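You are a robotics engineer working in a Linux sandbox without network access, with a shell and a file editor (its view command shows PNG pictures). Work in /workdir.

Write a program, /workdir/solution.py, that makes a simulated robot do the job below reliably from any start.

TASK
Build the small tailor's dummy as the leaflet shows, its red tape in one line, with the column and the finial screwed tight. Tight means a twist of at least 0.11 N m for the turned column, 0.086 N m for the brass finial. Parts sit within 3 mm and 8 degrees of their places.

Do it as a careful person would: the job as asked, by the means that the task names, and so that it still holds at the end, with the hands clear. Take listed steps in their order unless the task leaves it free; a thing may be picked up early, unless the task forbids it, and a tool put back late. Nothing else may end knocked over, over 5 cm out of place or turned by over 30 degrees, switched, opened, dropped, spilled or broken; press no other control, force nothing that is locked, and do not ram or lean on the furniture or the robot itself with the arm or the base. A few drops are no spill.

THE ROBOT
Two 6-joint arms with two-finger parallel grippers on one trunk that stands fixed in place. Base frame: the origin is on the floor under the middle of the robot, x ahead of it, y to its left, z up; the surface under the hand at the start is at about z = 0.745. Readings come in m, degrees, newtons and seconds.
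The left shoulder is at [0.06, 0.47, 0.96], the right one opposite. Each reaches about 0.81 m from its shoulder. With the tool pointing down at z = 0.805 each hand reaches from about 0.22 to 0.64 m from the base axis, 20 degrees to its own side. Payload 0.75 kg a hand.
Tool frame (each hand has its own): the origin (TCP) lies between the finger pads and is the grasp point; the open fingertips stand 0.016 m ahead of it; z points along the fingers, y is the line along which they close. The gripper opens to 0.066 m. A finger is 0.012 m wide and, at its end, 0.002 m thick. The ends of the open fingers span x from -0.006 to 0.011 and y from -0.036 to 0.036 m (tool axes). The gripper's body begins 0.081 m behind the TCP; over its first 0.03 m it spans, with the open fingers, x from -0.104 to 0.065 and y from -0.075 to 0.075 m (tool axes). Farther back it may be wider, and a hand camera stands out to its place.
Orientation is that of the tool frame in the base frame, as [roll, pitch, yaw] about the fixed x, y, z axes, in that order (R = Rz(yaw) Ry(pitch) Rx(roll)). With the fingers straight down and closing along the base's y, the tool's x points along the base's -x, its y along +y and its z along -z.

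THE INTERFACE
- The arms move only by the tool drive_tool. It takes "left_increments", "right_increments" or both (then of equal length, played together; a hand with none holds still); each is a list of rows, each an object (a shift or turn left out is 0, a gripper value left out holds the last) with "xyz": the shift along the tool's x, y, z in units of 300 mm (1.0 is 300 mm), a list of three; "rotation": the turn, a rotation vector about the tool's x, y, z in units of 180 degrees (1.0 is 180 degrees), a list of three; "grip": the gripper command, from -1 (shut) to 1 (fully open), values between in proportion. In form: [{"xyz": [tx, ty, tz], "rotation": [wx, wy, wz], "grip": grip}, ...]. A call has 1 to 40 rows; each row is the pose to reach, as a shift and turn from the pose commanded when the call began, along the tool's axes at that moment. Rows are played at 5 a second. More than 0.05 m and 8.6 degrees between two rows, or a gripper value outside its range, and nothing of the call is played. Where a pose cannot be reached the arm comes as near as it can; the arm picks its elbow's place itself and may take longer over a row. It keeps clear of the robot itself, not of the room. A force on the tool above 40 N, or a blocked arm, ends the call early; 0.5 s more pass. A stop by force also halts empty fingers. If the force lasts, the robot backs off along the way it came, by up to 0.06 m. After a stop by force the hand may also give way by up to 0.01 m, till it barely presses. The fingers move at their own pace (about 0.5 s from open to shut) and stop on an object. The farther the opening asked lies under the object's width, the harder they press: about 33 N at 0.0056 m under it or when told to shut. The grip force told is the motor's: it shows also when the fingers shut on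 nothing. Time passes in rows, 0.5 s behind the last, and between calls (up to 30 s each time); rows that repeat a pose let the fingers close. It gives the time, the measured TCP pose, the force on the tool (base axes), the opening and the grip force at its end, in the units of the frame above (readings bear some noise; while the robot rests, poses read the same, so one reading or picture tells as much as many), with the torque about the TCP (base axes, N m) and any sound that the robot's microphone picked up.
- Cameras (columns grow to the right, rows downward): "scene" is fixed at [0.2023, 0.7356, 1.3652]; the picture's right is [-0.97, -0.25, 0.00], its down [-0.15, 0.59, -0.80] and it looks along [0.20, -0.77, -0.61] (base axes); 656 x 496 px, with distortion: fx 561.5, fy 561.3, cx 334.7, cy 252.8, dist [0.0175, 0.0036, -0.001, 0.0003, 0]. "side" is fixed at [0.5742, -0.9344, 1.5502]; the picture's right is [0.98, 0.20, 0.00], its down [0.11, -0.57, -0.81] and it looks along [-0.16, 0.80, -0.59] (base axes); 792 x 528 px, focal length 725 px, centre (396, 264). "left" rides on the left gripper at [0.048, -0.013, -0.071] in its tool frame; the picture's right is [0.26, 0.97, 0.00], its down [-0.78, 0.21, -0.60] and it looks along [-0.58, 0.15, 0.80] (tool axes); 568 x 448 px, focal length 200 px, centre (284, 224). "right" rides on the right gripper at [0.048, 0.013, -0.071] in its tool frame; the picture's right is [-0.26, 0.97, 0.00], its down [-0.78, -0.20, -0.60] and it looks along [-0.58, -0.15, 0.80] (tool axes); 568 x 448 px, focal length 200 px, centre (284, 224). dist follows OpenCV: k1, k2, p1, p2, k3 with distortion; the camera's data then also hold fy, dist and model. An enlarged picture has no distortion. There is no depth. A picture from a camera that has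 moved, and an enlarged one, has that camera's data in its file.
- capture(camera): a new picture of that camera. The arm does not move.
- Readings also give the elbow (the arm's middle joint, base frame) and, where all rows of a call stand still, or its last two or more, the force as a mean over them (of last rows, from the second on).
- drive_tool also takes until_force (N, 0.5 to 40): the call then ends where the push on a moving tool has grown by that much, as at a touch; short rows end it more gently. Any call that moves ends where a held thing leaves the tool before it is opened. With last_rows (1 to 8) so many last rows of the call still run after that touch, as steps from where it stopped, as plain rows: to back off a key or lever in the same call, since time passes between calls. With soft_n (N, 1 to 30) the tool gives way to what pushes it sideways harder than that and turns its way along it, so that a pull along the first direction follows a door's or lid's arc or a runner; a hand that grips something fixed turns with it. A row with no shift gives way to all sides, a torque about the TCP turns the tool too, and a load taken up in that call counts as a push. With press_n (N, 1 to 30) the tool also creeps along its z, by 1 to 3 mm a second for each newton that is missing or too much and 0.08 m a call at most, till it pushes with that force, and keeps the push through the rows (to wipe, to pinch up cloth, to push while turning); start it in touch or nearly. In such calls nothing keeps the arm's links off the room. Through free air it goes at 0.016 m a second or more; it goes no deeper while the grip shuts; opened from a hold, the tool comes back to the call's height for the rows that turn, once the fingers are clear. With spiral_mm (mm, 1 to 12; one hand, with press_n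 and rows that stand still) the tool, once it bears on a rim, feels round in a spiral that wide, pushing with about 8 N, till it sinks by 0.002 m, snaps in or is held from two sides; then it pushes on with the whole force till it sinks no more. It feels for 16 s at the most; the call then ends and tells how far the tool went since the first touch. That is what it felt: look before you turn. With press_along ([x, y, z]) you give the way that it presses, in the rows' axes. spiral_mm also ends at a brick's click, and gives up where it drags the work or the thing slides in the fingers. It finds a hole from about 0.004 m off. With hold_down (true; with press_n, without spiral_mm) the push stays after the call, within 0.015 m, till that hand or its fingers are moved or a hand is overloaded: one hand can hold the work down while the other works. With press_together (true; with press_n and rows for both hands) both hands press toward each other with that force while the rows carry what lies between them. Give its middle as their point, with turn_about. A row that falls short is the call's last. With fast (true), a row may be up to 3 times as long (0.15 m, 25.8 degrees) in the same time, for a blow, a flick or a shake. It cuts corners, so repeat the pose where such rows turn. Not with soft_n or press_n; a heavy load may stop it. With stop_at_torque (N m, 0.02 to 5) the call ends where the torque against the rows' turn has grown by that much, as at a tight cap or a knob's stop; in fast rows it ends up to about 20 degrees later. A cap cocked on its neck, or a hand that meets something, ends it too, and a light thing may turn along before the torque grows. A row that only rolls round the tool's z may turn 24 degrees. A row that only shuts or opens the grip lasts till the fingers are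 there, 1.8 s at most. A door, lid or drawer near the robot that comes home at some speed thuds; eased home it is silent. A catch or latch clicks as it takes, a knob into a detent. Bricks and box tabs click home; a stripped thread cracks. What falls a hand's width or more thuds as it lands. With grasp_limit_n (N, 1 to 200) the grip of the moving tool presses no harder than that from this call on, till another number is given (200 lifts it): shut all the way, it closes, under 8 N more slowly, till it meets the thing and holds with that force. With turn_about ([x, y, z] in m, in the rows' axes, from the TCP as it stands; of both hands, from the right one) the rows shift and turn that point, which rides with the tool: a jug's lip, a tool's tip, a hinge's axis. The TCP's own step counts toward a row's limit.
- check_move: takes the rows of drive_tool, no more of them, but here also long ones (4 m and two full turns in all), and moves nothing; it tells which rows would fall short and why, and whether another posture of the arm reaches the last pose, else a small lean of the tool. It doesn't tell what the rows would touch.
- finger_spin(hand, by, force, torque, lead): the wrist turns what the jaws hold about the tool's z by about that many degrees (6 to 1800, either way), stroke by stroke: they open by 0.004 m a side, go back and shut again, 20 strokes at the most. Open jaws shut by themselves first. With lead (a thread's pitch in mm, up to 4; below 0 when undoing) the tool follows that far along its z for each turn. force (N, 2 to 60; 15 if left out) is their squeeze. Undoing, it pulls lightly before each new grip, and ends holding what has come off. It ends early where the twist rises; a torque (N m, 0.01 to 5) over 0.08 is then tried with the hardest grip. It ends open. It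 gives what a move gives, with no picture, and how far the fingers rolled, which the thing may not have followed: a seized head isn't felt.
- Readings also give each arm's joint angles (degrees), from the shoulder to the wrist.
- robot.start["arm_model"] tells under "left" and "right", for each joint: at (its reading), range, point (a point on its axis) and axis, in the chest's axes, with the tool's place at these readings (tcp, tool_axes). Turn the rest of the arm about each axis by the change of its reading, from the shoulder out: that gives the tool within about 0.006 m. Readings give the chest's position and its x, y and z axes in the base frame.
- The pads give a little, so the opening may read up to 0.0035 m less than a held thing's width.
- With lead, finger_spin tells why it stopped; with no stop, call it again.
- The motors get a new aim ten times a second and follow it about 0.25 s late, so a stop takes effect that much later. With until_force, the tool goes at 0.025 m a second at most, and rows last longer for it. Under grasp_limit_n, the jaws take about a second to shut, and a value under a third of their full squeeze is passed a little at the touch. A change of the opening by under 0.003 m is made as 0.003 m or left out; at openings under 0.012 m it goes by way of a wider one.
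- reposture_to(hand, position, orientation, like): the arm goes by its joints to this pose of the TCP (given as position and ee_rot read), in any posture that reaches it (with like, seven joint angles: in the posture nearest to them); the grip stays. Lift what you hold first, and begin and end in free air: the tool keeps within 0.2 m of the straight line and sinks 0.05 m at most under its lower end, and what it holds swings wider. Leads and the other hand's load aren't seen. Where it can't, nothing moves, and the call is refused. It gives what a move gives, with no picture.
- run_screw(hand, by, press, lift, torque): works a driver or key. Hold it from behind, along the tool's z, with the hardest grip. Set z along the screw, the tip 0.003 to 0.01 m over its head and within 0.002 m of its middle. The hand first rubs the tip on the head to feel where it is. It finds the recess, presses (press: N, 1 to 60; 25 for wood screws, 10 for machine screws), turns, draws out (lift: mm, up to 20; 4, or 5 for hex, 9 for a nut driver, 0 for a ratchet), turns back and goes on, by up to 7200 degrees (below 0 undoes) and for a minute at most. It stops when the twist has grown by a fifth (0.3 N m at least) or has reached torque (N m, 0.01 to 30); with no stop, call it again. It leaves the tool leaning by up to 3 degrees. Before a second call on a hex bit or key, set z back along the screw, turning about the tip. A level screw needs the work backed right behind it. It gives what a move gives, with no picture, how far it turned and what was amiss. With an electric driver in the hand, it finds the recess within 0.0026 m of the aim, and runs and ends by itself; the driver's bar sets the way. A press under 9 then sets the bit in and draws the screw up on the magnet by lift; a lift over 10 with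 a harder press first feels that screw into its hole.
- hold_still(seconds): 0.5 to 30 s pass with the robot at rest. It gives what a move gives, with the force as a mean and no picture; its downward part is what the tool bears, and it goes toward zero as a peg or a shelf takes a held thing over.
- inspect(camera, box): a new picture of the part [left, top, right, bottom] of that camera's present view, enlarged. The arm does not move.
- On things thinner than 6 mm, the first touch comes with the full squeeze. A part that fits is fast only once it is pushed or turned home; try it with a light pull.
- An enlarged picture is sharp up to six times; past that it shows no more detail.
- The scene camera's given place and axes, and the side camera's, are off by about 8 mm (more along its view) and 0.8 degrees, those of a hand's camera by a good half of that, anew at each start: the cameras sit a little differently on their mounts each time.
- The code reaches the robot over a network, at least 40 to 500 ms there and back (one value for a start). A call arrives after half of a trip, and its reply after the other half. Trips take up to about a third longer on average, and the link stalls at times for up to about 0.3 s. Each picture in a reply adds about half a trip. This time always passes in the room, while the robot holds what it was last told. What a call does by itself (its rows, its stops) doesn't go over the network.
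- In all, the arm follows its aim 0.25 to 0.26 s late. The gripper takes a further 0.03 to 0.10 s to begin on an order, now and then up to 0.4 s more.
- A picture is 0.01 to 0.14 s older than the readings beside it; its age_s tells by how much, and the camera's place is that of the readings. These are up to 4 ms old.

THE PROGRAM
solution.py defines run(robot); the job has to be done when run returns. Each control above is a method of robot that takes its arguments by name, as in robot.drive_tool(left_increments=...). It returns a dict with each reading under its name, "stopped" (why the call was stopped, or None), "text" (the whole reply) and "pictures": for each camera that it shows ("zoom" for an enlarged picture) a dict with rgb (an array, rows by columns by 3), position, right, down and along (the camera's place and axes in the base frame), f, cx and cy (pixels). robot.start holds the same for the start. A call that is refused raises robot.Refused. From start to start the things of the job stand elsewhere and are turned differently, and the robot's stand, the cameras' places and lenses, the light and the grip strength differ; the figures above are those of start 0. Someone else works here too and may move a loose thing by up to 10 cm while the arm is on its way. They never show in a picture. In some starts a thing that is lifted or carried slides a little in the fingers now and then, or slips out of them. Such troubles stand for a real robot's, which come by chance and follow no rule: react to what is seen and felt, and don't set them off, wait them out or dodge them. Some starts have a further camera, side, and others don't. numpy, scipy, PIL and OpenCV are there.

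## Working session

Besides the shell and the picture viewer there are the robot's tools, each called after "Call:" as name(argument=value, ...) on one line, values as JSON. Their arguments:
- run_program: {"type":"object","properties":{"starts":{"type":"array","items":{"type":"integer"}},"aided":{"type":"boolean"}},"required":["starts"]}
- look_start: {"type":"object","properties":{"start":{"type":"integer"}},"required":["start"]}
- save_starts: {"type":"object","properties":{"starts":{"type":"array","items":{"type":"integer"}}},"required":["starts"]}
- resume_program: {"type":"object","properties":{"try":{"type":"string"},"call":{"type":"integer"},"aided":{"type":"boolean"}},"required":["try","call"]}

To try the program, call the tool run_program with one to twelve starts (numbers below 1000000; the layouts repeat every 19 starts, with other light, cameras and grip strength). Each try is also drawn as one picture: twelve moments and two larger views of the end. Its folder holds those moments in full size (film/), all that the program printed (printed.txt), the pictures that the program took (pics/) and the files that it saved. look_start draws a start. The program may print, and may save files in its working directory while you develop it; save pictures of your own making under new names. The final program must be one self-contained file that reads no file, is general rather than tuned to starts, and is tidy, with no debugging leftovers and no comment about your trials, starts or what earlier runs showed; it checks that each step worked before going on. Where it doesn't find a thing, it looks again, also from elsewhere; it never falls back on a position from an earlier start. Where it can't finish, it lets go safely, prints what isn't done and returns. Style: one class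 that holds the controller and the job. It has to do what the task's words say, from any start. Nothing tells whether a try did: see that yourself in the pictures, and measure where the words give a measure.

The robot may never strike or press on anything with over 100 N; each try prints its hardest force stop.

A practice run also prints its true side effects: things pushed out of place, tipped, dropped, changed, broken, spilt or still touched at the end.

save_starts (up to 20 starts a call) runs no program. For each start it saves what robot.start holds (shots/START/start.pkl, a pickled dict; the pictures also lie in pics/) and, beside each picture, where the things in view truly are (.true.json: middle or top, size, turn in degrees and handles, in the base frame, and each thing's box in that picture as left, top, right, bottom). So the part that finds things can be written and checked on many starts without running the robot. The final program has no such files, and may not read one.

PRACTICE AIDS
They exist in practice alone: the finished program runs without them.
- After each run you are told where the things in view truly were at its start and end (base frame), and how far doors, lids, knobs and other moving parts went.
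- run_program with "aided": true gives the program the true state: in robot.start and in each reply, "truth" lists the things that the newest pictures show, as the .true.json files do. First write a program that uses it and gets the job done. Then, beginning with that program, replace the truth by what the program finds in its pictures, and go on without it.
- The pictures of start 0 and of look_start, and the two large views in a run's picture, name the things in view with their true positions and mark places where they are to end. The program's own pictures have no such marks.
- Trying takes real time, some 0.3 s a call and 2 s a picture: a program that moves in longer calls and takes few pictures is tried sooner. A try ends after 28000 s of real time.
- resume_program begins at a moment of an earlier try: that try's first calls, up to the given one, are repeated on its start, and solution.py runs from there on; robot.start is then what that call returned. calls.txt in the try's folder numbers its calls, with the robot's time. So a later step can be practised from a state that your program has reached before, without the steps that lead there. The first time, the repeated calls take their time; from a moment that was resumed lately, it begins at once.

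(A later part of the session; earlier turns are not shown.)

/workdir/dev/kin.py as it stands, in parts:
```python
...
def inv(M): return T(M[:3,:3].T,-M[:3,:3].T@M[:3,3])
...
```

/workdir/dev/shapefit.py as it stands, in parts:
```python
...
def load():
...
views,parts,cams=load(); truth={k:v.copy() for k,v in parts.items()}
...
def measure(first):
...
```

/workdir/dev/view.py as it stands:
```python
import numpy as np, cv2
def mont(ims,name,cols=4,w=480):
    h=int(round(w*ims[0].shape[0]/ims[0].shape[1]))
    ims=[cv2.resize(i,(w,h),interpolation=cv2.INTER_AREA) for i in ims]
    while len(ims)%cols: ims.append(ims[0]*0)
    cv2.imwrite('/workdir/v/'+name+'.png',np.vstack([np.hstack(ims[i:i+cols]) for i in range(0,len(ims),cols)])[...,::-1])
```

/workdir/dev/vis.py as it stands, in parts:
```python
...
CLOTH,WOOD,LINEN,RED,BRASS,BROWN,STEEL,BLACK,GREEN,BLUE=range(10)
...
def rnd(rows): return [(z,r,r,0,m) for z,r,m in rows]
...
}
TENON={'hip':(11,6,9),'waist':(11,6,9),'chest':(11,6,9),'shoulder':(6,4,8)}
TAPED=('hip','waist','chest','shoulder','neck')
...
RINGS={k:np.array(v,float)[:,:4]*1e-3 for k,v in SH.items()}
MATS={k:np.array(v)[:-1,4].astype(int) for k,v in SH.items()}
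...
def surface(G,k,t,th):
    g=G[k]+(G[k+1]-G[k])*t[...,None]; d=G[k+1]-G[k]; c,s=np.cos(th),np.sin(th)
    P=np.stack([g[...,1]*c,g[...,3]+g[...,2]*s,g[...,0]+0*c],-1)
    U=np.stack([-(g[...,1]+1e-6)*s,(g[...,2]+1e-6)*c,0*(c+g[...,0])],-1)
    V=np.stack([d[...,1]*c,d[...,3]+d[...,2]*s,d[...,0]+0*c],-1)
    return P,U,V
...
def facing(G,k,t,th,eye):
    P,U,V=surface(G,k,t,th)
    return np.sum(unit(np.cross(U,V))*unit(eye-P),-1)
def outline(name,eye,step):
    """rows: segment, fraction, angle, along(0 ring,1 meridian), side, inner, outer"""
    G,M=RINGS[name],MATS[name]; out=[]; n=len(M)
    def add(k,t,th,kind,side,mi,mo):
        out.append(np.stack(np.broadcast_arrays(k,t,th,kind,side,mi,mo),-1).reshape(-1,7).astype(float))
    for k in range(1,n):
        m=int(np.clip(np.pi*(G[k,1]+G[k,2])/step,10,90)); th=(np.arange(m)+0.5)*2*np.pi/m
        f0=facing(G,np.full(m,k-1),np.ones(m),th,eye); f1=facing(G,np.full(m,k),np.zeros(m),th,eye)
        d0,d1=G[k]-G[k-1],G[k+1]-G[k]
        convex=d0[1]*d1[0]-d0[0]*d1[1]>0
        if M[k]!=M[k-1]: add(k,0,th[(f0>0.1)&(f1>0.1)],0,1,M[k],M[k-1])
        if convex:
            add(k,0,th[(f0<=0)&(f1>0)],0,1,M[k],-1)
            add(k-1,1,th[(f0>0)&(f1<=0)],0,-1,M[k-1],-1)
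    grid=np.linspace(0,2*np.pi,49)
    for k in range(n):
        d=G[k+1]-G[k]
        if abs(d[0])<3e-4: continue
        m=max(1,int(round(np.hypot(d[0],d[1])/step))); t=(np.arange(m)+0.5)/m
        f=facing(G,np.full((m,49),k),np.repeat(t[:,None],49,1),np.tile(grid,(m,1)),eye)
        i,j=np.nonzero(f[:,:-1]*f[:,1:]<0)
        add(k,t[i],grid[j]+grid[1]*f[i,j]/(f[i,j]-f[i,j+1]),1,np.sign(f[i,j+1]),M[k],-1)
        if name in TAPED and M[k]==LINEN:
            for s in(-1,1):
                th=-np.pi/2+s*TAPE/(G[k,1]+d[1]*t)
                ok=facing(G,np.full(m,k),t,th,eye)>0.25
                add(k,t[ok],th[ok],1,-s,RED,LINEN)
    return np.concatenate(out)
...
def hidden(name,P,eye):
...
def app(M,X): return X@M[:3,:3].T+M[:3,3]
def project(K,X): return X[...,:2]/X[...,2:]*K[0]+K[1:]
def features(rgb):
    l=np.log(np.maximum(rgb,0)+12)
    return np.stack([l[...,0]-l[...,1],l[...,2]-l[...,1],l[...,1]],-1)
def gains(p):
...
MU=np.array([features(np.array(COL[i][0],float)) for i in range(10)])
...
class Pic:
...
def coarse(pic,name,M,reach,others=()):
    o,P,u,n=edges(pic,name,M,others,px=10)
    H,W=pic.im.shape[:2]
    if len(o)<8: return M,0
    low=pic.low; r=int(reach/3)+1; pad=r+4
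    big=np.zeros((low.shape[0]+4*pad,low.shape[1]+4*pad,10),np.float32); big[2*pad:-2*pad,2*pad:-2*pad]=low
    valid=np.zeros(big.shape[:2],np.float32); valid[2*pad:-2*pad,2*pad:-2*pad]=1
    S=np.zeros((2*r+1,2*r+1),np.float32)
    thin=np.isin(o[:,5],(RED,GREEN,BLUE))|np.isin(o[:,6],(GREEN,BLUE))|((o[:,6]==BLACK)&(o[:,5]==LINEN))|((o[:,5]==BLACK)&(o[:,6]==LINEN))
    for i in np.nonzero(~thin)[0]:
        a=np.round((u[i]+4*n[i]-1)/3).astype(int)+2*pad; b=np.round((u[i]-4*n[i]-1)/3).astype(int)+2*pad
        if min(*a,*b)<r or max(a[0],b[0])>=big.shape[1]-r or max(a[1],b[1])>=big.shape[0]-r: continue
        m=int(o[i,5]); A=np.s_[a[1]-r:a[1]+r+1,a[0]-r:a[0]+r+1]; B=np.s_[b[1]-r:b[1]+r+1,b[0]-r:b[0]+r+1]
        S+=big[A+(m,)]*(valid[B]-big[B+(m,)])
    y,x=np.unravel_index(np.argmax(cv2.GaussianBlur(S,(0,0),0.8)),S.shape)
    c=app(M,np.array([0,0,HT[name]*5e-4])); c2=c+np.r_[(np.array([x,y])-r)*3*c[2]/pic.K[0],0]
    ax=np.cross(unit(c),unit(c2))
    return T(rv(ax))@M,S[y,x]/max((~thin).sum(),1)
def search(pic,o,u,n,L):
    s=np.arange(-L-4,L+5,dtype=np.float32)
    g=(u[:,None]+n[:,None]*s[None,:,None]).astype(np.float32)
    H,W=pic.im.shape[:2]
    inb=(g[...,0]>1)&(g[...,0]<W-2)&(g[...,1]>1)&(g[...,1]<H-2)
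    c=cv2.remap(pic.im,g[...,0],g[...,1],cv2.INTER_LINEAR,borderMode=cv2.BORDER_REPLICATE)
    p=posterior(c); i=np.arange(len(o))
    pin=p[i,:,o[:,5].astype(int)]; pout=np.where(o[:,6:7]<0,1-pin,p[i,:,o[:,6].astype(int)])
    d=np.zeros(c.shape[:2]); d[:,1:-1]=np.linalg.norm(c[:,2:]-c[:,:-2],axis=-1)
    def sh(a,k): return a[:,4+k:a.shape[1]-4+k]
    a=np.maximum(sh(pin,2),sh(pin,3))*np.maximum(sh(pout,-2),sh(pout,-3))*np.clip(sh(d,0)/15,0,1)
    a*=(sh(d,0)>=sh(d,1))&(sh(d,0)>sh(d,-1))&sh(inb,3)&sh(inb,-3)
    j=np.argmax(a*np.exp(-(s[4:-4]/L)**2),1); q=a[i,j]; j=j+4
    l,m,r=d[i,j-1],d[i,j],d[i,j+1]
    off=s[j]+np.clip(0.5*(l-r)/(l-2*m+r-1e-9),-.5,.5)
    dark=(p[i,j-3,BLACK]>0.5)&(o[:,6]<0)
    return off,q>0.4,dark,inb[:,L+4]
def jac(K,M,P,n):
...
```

View /workdir/v/a.png

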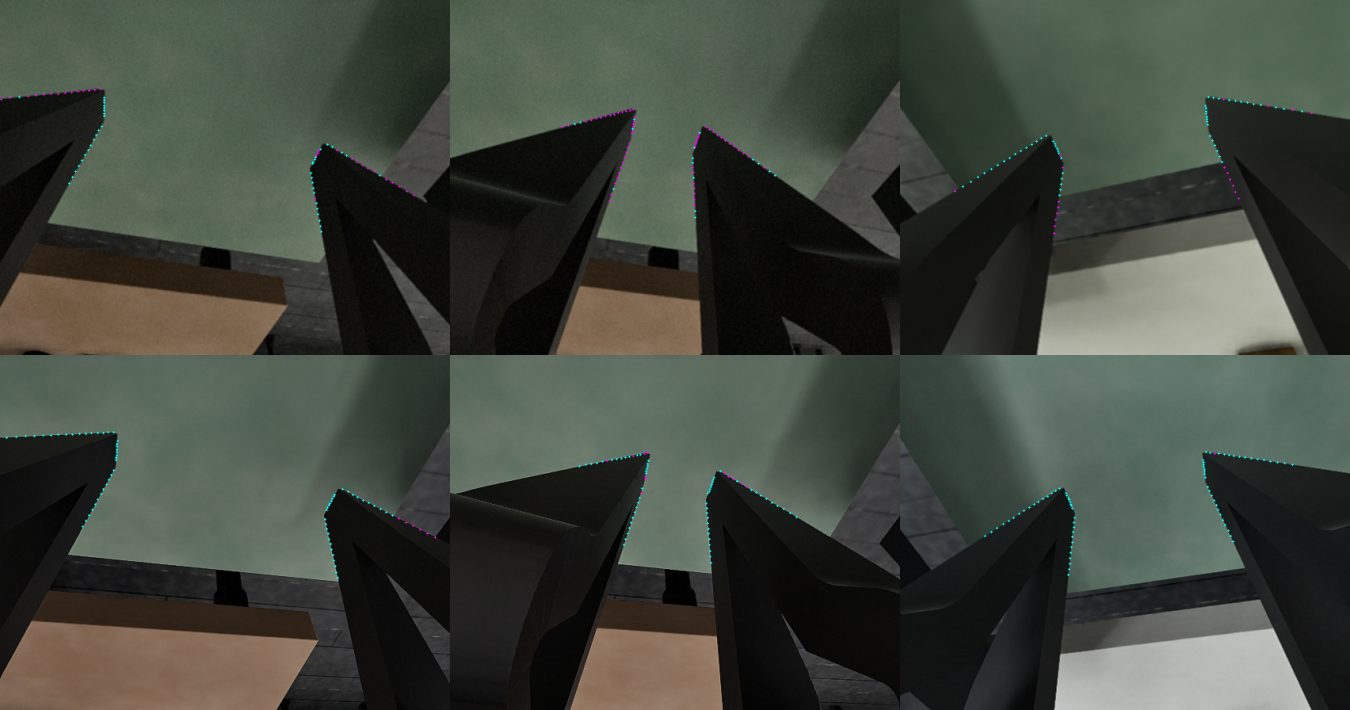

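```bash
cd /workdir/dev; python3 - <<'E'
s=open('vis.py').read()
a=s.index("SH={");b=s.index("TENON=")
s=s[:a]+'''SH={
'foot':rnd([(0,0,BLACK),(0,65.5,BLACK),(8,66,BLACK),(10.3,64.8,BLACK),(22.3,17,BLACK),(22.3,4,STEEL),(28,4,STEEL),(29.8,3,STEEL),(29.8,0,STEEL)]),
'column':rnd([(0,0,BROWN),(0,17,BROWN),(12.3,17,BROWN),(17.7,11,BROWN),(31.7,13.5,BROWN),(47,10.5,BROWN),(55,15,BROWN),(55,5,STEEL),(79.5,5,STEEL),(81,3.5,STEEL),(81,0,STEEL)]),
'collar':rnd([(0,5.5,BRASS),(0,21,BRASS),(10,21,BRASS),(10,5.4,BRASS),(6,5.4,BRASS)]),
'disc':rnd([(0,3.5,BROWN),(0,15.4,BROWN),(9.3,15.3,BROWN),(9.3,3.4,BROWN),(6,3.4,BROWN)]),
'finial':rnd([(0,0,BRASS),(0,9,BRASS),(3,9,BRASS),(5,8,BRASS),(8,12,BRASS),(13,12.3,BRASS),(18,12,BRASS),(22,10,BRASS),(26,7,BRASS),(29,1.5,BRASS),(29,0,BRASS)]),
'hip':[(0,0,0,0,WOOD),(0,42.4,26.5,-.3,LINEN),(9,43.3,27.2,-.3,LINEN),(18.2,43.6,27.7,-.3,BLACK),(21.4,43.6,27.6,-.3,LINEN),(30,42.4,27,-.3,LINEN),(38,40.3,26,-.3,LINEN),(45,38.5,25,-.3,WOOD),(45,0,0,0,WOOD)],
'waist':[(0,0,0,0,WOOD),(0,38.5,25,.3,LINEN),(8,36,24,0,LINEN),(16,33,22.8,-.4,LINEN),(21.3,32.3,22.3,-.6,GREEN),(24.6,32.2,22.2,-.8,LINEN),(33,32.7,23,-1.3,LINEN),(40,34,23.5,-1.7,WOOD),(40,0,0,0,WOOD)],
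'chest':[(0,0,0,0,WOOD),(0,34,23.5,1.6,LINEN),(10,36,25.2,.9,LINEN),(20.3,39,27.7,-.4,BLUE),(23.5,39.4,27.7,-.4,LINEN),(31,40.1,27.5,-.2,LINEN),(37,41,27,.6,WOOD),(37,0,0,0,WOOD)],
'shoulder':[(0,0,0,0,WOOD),(0,41,27,0,LINEN),(8,43.5,25.3,.8,LINEN),(16,45.5,22.1,1.7,LINEN),(24,45.4,19.2,2.6,LINEN),(28,45,17.7,2.9,LINEN),(30,44,17.3,2.9,LINEN),(34,35,16.6,2.8,LINEN),(39,22.7,15.9,2.5,LINEN),(43,16.5,15,2,WOOD),(43,0,0,0,WOOD)],
'neck':[(0,0,0,0,WOOD),(0,16.5,15,0,LINEN),(7,14.9,14.4,0,LINEN),(14,14.1,14.1,0,LINEN),(22,13.9,13.9,0,WOOD),(22,2.9,2.9,0,STEEL),(36.8,2.9,2.9,0,STEEL),(38,2,2,0,STEEL),(38,0,0,0,STEEL)],
}
'''+s[b:]
s=s.replace("TENON={'hip':(11,6,9),'waist':(11,6,9),'chest':(11,6,9),'shoulder':(6,4,8)}","TENON={'hip':(11,6,10),'waist':(11,6,10),'chest':(11,6,10),'shoulder':(6,4,10)}")
s=s.replace("""        if convex:
""","""        if name in('collar','disc') and k>=2:
            if k==2: add(k,0,th[(f0>0.1)&(f1>0.1)],0,1,M[k],-2)
            else:
                add(k-1,1,th[f0>0.1],0,-1,M[k],-2); continue
        if convex:
""").replace("if abs(d[0])<3e-4: continue","if d[0]<3e-4: continue")
s=s.replace("pout=np.where(o[:,6:7]<0,1-pin,p[i,:,o[:,6].astype(int)])","pout=np.where(o[:,6:7]==-1,1-pin,np.where(o[:,6:7]==-2,1,p[i,:,o[:,6].astype(int)]))").replace("(o[:,6]<0)\n","(o[:,6]==-1)\n")
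s=s.replace("thin=np.isin(o[:,5],(RED,GREEN,BLUE))|","thin=(o[:,6]==-2)|np.isin(o[:,5],(RED,GREEN,BLUE))|")
open('vis.py','w').write(s)
E
rm rings.pkl; cat > colfit.py <<'E'
from shapefit import *
obs=measure(False);S={i:[] for i in range(10)}
for f in obs:
    if f['frac']<0.6 or f['K'][0]/np.linalg.norm(f['M'][:3,3])<1900: continue
    n=f['name'];G=RINGS[n];eye=inv(f['M'])[:3,3];rng=np.random.default_rng(0);pic=f['pic']
    k=rng.integers(0,len(G)-1,200);t=rng.uniform(.3,.7,200);th=rng.uniform(0,6.283,200);m=MATS[n][k].copy()
    if n in TAPED:
        th[:15]=-np.pi/2;red=(np.arange(200)<15)&(m==LINEN);m[red]=RED;th[~red&(abs(th%6.283-4.712)<0.35)]=0
    P=surface(G,k,t,th)[0];ok=(facing(G,k,t,th,eye)>0.3)&~hidden(n,P,eye)&(np.linalg.norm(G[k+1]-G[k],axis=1)>.0028)&(G[k+1,0]>=G[k,0])
    u=project(pic.K,app(f['M'],P)).round().astype(int);H,W=pic.im.shape[:2];ok&=(u[:,0]>0)&(u[:,0]<W)&(u[:,1]>0)&(u[:,1]<H)
    for a,b in zip(m[ok],pic.im[u[ok,1],u[ok,0]]): S[a].append(b)
    e=f['o'][:,6]==-1;u=(f['tgt']-f['n']*4)[e].round().astype(int);S[CLOTH]+=list(pic.im[u[:,1].clip(0,H-1),u[:,0].clip(0,W-1)])
for s in [0,2,6,10]:
    L=pickle.load(open(f'../runs/008_start{s}/log.pkl','rb'));g={c:gains(p) for c,p in L[0][2]['pictures'].items()}
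    for n,k,r,t in L:
        if n=='inspect' and t[0]=='own' and t[2]==-1: S[BLACK]+=list(Pic(r['pictures']['zoom'],g[t[1]]).im[300:440:15,20:200:15].reshape(-1,3))
pickle.dump(S,open('cols.pkl','wb'))
for i in range(10):
    F=features(np.array(S[i]));w=np.ones(len(F));mu=np.median(F,0);C=np.diag((np.median(abs(F-mu),0)*1.5)**2)
    for it in range(10):
        d=np.einsum('ij,jk,ik->i',F-mu,np.linalg.inv(C),F-mu);w=(d<25)*9/(6+d);mu=w@F/w.sum();C=((F-mu).T*w)@(F-mu)/(d<25).sum()
    b=C[:2,2]/C[2,2];C2=C[:2,:2]-np.outer(b,b)*C[2,2]
    print(i,len(F),(d<25).mean().round(2),'mu',mu,'was',MU[i],'sd',np.sqrt(np.r_[np.diag(C2),C[2,2]]).round(3).tolist(),'slope',b,'rho',(C2[0,1]/np.sqrt(C2[0,0]*C2[1,1])).round(2),np.percentile(F[d<25,2],[1,99]))
from view import mont
ims=[]
for n in TENON:
  for dz in(0.0,0.0095):
    acc=[]
    for f in obs:
        eye=inv(f['M'])[:3,3]
        if f['name']!=n or f['frac']<0.6 or eye[2]/np.linalg.norm(eye)<0.6: continue
        y,x=np.mgrid[-20:20:.1,-20:20:.1]*1e-3;M=inv(cams[f['key']]['M'])@parts[f['key'][0],n]
        u=project(f['K'],app(M,np.stack([x,y+RINGS[n][-2,3],x*0+RINGS[n][-1,0]+dz],-1))).astype(np.float32)
        acc.append(cv2.remap(f['pic'].im,u[...,0],u[...,1],cv2.INTER_LINEAR))
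    im=np.median(acc,0);im=np.clip((im-im.mean((0,1)))*3+128,0,255).astype(np.uint8);im[::50,::5]=(255,0,0);im[::5,::50]=(255,0,0);im[200,::2]=0;im[::2,200]=0;ims.append(im)
mont(ims,'b',4,400)
E
python3 shapefit.py 4 | tail -52; python3 colfit.py
```

```text
measure 9.756685972213745
med 0.17019857544480793 39844 782
foot med mm 0.20461751734722494 0.8425240833166275
[[ 0.    0.    8.23 10.44 22.18 22.18 25.95 29.8  29.8 ]
 [ 0.   65.32 66.02 64.85 17.    4.    4.14  3.22  0.  ]
 [ 0.   65.32 66.02 64.85 17.    4.    4.14  3.22  0.  ]
 [ 0.    0.    0.    0.    0.    0.    0.    0.    0.  ]]
column med mm 0.23956172684550797 0.7600672498810411
[[ 0.    0.   12.42 17.8  31.78 47.01 54.99 54.99 79.28 79.4  79.4 ]
 [ 0.   16.82 16.71 11.01 13.43 10.41 14.92  4.53  4.15  3.24  0.  ]
 [ 0.   16.82 16.71 11.01 13.43 10.41 14.92  4.53  4.15  3.24  0.  ]
 [ 0.    0.    0.    0.    0.    0.    0.    0.    0.    0.    0.  ]]
collar med mm 0.12347845779322308 0.9176409701083258
[[ 0.    0.    9.9   9.9   6.  ]
 [ 5.5  19.77 21.07  5.05  5.4 ]
 [ 5.5  19.77 21.07  5.05  5.4 ]
 [ 0.    0.    0.    0.    0.  ]]
disc med mm 0.13566026030727119 0.9591804558561198
[[ 0.    0.    9.92  9.92  6.  ]
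 [ 3.5  15.41 14.49  3.22  3.4 ]
 [ 3.5  15.41 14.49  3.22  3.4 ]
 [ 0.    0.    0.    0.    0.  ]]
finial med mm 0.11826422697669675 0.8724761381806773
[[ 0.    0.    3.    5.    8.   13.   18.   22.   26.   29.   29.  ]
 [ 0.    8.95  9.33  8.48 11.99 11.92 11.94  9.71  7.18  1.46  0.  ]
 [ 0.    8.95  9.33  8.48 11.99 11.92 11.94  9.71  7.18  1.46  0.  ]
 [ 0.    0.    0.    0.    0.    0.    0.    0.    0.    0.    0.  ]]
hip med mm 0.08174471260102646 0.6317509200091203
[[ 0.    0.    9.   18.07 21.4  30.   38.   44.95 44.95]
 [ 0.   42.44 43.5  43.64 43.6  42.45 40.25 38.51  0.  ]
 [ 0.   26.55 27.29 27.67 27.61 26.93 26.21 25.02  0.  ]
 [ 0.   -0.24 -0.33 -0.28 -0.28 -0.22 -0.51 -0.27  0.  ]]
waist med mm 0.061928130964474935 0.7211794125738212
[[ 0.    0.    8.   16.   21.21 24.55 33.   39.96 39.96]
 [ 0.   38.46 35.97 32.86 32.36 32.21 32.66 34.04  0.  ]
 [ 0.   25.01 24.08 22.77 22.32 22.22 22.92 23.54  0.  ]
 [ 0.    0.33 -0.01 -0.42 -0.58 -0.76 -1.39 -1.66  0.  ]]
chest med mm 0.07240134163210697 0.6131932988560079
[[ 0.    0.   10.   20.21 23.51 31.   36.96 36.96]
 [ 0.   33.98 36.01 38.91 39.41 40.09 41.04  0.  ]
 [ 0.   23.47 24.43 27.67 27.66 27.54 27.07  0.  ]
 [ 0.    1.63  1.26 -0.37 -0.39 -0.22  0.61  0.  ]]
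shoulder med mm 0.10099612209256625 0.8011077882311621
[[ 0.    0.    8.   16.   24.   28.   30.   34.   39.   42.96 42.96]
 [ 0.   40.93 43.52 45.56 45.28 45.   42.94 34.54 22.68 16.39  0.  ]
 [ 0.   26.98 25.25 22.11 19.09 17.74 17.33 16.59 15.82 15.05  0.  ]
 [ 0.   -0.03  0.8   1.76  2.61  2.87  2.76  2.85  2.49  1.98  0.  ]]
neck med mm 0.12663911289216595 0.8489355787072681
[[ 0.    0.    7.   14.   21.96 21.96 36.8  38.   38.  ]
 [ 0.   16.52 14.89 14.1  13.86  2.8   2.71  1.92  0.  ]
 [ 0.   15.02 14.42 14.07 13.87  2.8   2.71  1.92  0.  ]
 [ 0.    0.03  0.05 -0.06 -0.01  0.    0.    0.    0.  ]]
0 7321 0.93 mu [-0.14 -0.17  4.46] was [-0.14 -0.16  4.79] sd [0.022, 0.016, 0.272] slope [0.   0.04] rho 0.11 [3.69 4.89]
1 878 0.92 mu [ 0.22 -0.45  5.11] was [ 0.21 -0.45  5.21] sd [0.017, 0.02, 0.129] slope [-0.31  0.18] rho -0.6 [4.64 5.29]
2 1631 0.98 mu [ 0.05 -0.17  5.1 ] was [ 0.04 -0.16  5.19] sd [0.011, 0.018, 0.193] slope [-0.03  0.18] rho -0.27 [4.54 5.46]
3 115 0.97 mu [ 1.43 -0.18  3.38] was [ 1.43 -0.06  3.53] sd [0.13, 0.058, 0.117] slope [-0.48  0.17] rho 0.47 [3.12 3.75]
4 1436 0.91 mu [ 0.19 -0.82  5.  ] was [ 0.19 -1.    4.99] sd [0.026, 0.049, 0.274] slope [-0.1   0.31] rho -0.45 [4.1  5.48]
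5 1385 0.62 mu [ 0.31 -0.26  4.3 ] was [ 0.39 -0.3   3.99] sd [0.022, 0.023, 0.075] slope [-0.1 -0. ] rho -0.68 [4.   4.47]
6 429 0.97 mu [-0.01 -0.03  5.31] was [ 0.   -0.03  5.23] sd [0.011, 0.026, 0.126] slope [0.02 0.08] rho -0.33 [4.79 5.63]
7 1337 0.98 mu [ 0.   -0.05  3.8 ] was [ 0.02 -0.02  3.76] sd [0.022, 0.028, 0.512] slope [0. 0.] rho 0.25 [2.49 4.69]
8 45 1.0 mu [-0.95 -0.75  4.41] was [-1.01 -0.77  4.62] sd [0.073, 0.076, 0.105] slope [-0.02 -0.18] rho -0.06 [4.21 4.61]
9 53 0.98 mu [-0.53  0.74  3.83] was [-0.35  0.91  4.04] sd [0.057, 0.029, 0.101] slope [-0.31  0.  ] rho -0.18 [3.62 4.01]
```

View /workdir/v/b.png

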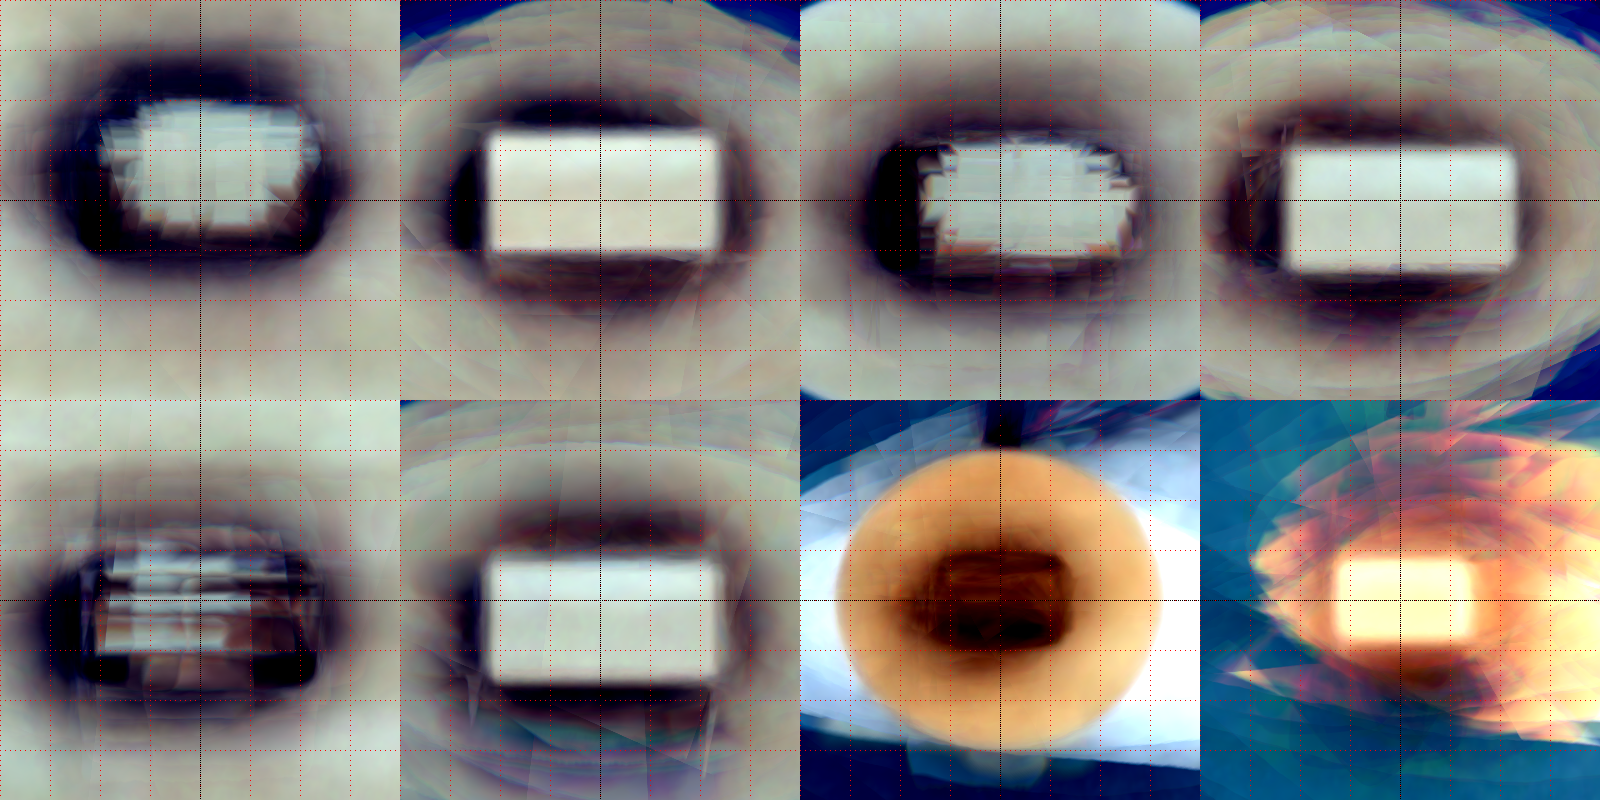

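```bash
cd /workdir; ls -la . dev runs | head -100; cat dev/kin.py; cat dev/devlog.py dev/view.py
```

```text
.:
total 40
drwxr-xr-x  8 agent agent 4096 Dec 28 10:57 .
drwxr-xr-x 22 root  root  4096 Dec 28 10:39 ..
drwxr-xr-x  3 agent agent 4096 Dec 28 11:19 dev
-rw-r--r--  1 agent agent  843 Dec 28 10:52 mont.py
drwxr-xr-x  2 agent agent 4096 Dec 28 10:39 pics
drwxr-xr-x 17 agent agent 4096 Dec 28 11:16 runs
drwxr-xr-x 21 agent agent 4096 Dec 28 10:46 shots
-rw-r--r--  1 agent agent 1118 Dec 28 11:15 solution.py
drwxr-xr-x  3 agent agent 4096 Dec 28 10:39 start0
drwxr-xr-x  2 agent agent 4096 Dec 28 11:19 v

dev:
total 1300
drwxr-xr-x 3 agent agent   4096 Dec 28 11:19 .
drwxr-xr-x 8 agent agent   4096 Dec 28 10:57 ..
drwxr-xr-x 2 agent agent   4096 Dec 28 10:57 __pycache__
-rw-r--r-- 1 agent agent   2524 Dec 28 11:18 colfit.py
-rw-r--r-- 1 agent agent 614745 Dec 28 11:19 cols.pkl
-rw-r--r-- 1 agent agent    401 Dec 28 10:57 devlog.py
-rw-r--r-- 1 agent agent   2707 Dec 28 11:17 fingerfit.py
-rw-r--r-- 1 agent agent   1194 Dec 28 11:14 fric.py
-rw-r--r-- 1 agent agent   1959 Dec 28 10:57 kin.py
-rw-r--r-- 1 agent agent   1922 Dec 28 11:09 kinfit.py
-rw-r--r-- 1 agent agent   1917 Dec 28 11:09 kinfit2.py
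-rw-r--r-- 1 agent agent   3331 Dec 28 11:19 rings.pkl
-rw-r--r-- 1 agent agent   6021 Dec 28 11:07 shapefit.py
-rw-r--r-- 1 agent agent 641641 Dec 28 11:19 state.pkl
-rw-r--r-- 1 agent agent    350 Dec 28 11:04 view.py
-rw-r--r-- 1 agent agent  11593 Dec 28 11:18 vis.py

runs:
total 68
drwxr-xr-x 17 agent agent 4096 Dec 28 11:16 .
drwxr-xr-x  8 agent agent 4096 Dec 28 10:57 ..
drwxr-xr-x  3 agent agent 4096 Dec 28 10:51 002_start1
drwxr-xr-x  4 agent agent 4096 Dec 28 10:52 003_start9
drwxr-xr-x  4 agent agent 4096 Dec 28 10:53 004_start3
drwxr-xr-x  4 agent agent 4096 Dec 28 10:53 004_start9
drwxr-xr-x  4 agent agent 4096 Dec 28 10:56 005_start4
drwxr-xr-x  4 agent agent 4096 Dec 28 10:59 006_start0
drwxr-xr-x  4 agent agent 4096 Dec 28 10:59 006_start10
drwxr-xr-x  4 agent agent 4096 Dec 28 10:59 006_start2
drwxr-xr-x  4 agent agent 4096 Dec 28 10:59 006_start6
drwxr-xr-x  4 agent agent 4096 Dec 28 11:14 007_start1
drwxr-xr-x  4 agent agent 4096 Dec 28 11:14 007_start12
drwxr-xr-x  4 agent agent 4096 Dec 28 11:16 008_start0
drwxr-xr-x  4 agent agent 4096 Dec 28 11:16 008_start10
drwxr-xr-x  4 agent agent 4096 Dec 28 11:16 008_start2
drwxr-xr-x  4 agent agent 4096 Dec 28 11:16 008_start6
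import numpy as np
from scipy.spatial.transform import Rotation as Rot
def rx(a): c,s=np.cos(a),np.sin(a); return np.array([[1,0,0],[0,c,-s],[0,s,c]])
def ry(a): c,s=np.cos(a),np.sin(a); return np.array([[c,0,s],[0,1,0],[-s,0,c]])
def rz(a): c,s=np.cos(a),np.sin(a); return np.array([[c,-s,0],[s,c,0],[0,0,1]])
def rv(v): return Rot.from_rotvec(v).as_matrix()
def lg(R): return Rot.from_matrix(R).as_rotvec()
def T(R=np.eye(3),p=(0,0,0)):
    M=np.eye(4);M[:3,:3]=R;M[:3,3]=p;return M
def inv(M): return T(M[:3,:3].T,-M[:3,:3].T@M[:3,3])
def ex(v): return T(rv(v[3:]),v[:3])
def ln(M): return np.r_[M[:3,3],lg(M[:3,:3])]
MT=np.array([[0,0,1],[0,1,0],[-1,0,0.]])
L3=0.1997
SG={'left':1,'right':-1}
def fk(h,q,full=False):
    s=SG[h];a,b,c,d,e,f=q
    o=np.array([0.06,0.47*s,0.96])
    R0=rz(-s*a);R1=R0@ry(b);el=o+R1@[0.06,0,0.3];R2=R1@ry(c-np.pi/2);w=el+R2[:,0]*0.3
    R3=R2@rx(-s*d);R4=R3@ry(e);R5=R4@rx(-s*f)
    M=T(R5@MT,w+R5[:,0]*L3)
    if full: return M,np.array([o,o,el,w,w,w]),np.array([[0,0,-s],R0[:,1],R0[:,1],-s*R2[:,0],R3[:,1],-s*R4[:,0]])
    return M
def ik(h,M,flip=False):
    s=SG[h];R=M[:3,:3]@MT.T;w=M[:3,3]-R[:,0]*L3-[0.06,0.47*s,0.96]
    az=np.arctan2(w[1],w[0]);r=np.hypot(w[0],w[1]);D=np.linalg.norm(w);l1=np.hypot(.06,.3);k=np.arctan2(.06,.3)
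    cs=(D*D-l1*l1-.09)/(.6*l1)
    if abs(cs)>1: return None
    g=np.arccos(cs);b=np.arctan2(r,w[2])-np.arctan2(.3*np.sin(g),l1+.3*np.cos(g))-k;c=g+k
    W=(rz(az)@ry(b+c-np.pi/2)).T@R
    e=np.arccos(np.clip(W[0,0],-1,1));sg=-1 if flip else 1
    d=np.arctan2(sg*W[1,0],-sg*W[2,0]);f=np.arctan2(sg*W[0,1],sg*W[0,2])
    return np.array([-s*az,b,c,-s*d,sg*e,-s*f])
def rpose(r,h): return T(Rot.from_euler('xyz',r[h+'_ee_rot'],degrees=True).as_matrix(),r[h+'_position'])
def rq(r,h): return np.radians(np.array(r[h+'_joint angles'])[[0,1,3,4,5,6]])
def down(yaw=0): return rz(yaw)@np.diag([-1.,1,-1])
def campose(p): return T(np.array([p['right'],p['down'],p['along']]).T,p['position'])
import pickle, time, numpy as np
class Log:
    def __init__(s,robot):
        s.r=robot; s.start=robot.start; s.Refused=robot.Refused; s.log=[('start',{},robot.start,None)]; s.tag=None
    def __getattr__(s,n):
        f=getattr(s.r,n)
        def g(**k):
            r=f(**k); s.log.append((n,k,r,s.tag)); return r
        return g
    def save(s,name='log.pkl'): pickle.dump(s.log,open(name,'wb'))
import numpy as np, cv2
def mont(ims,name,cols=4,w=480):
    h=int(round(w*ims[0].shape[0]/ims[0].shape[1]))
    ims=[cv2.resize(i,(w,h),interpolation=cv2.INTER_AREA) for i in ims]
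    while len(ims)%cols: ims.append(ims[0]*0)
    cv2.imwrite('/workdir/v/'+name+'.png',np.vstack([np.hstack(ims[i:i+cols]) for i in range(0,len(ims),cols)])[...,::-1])
```

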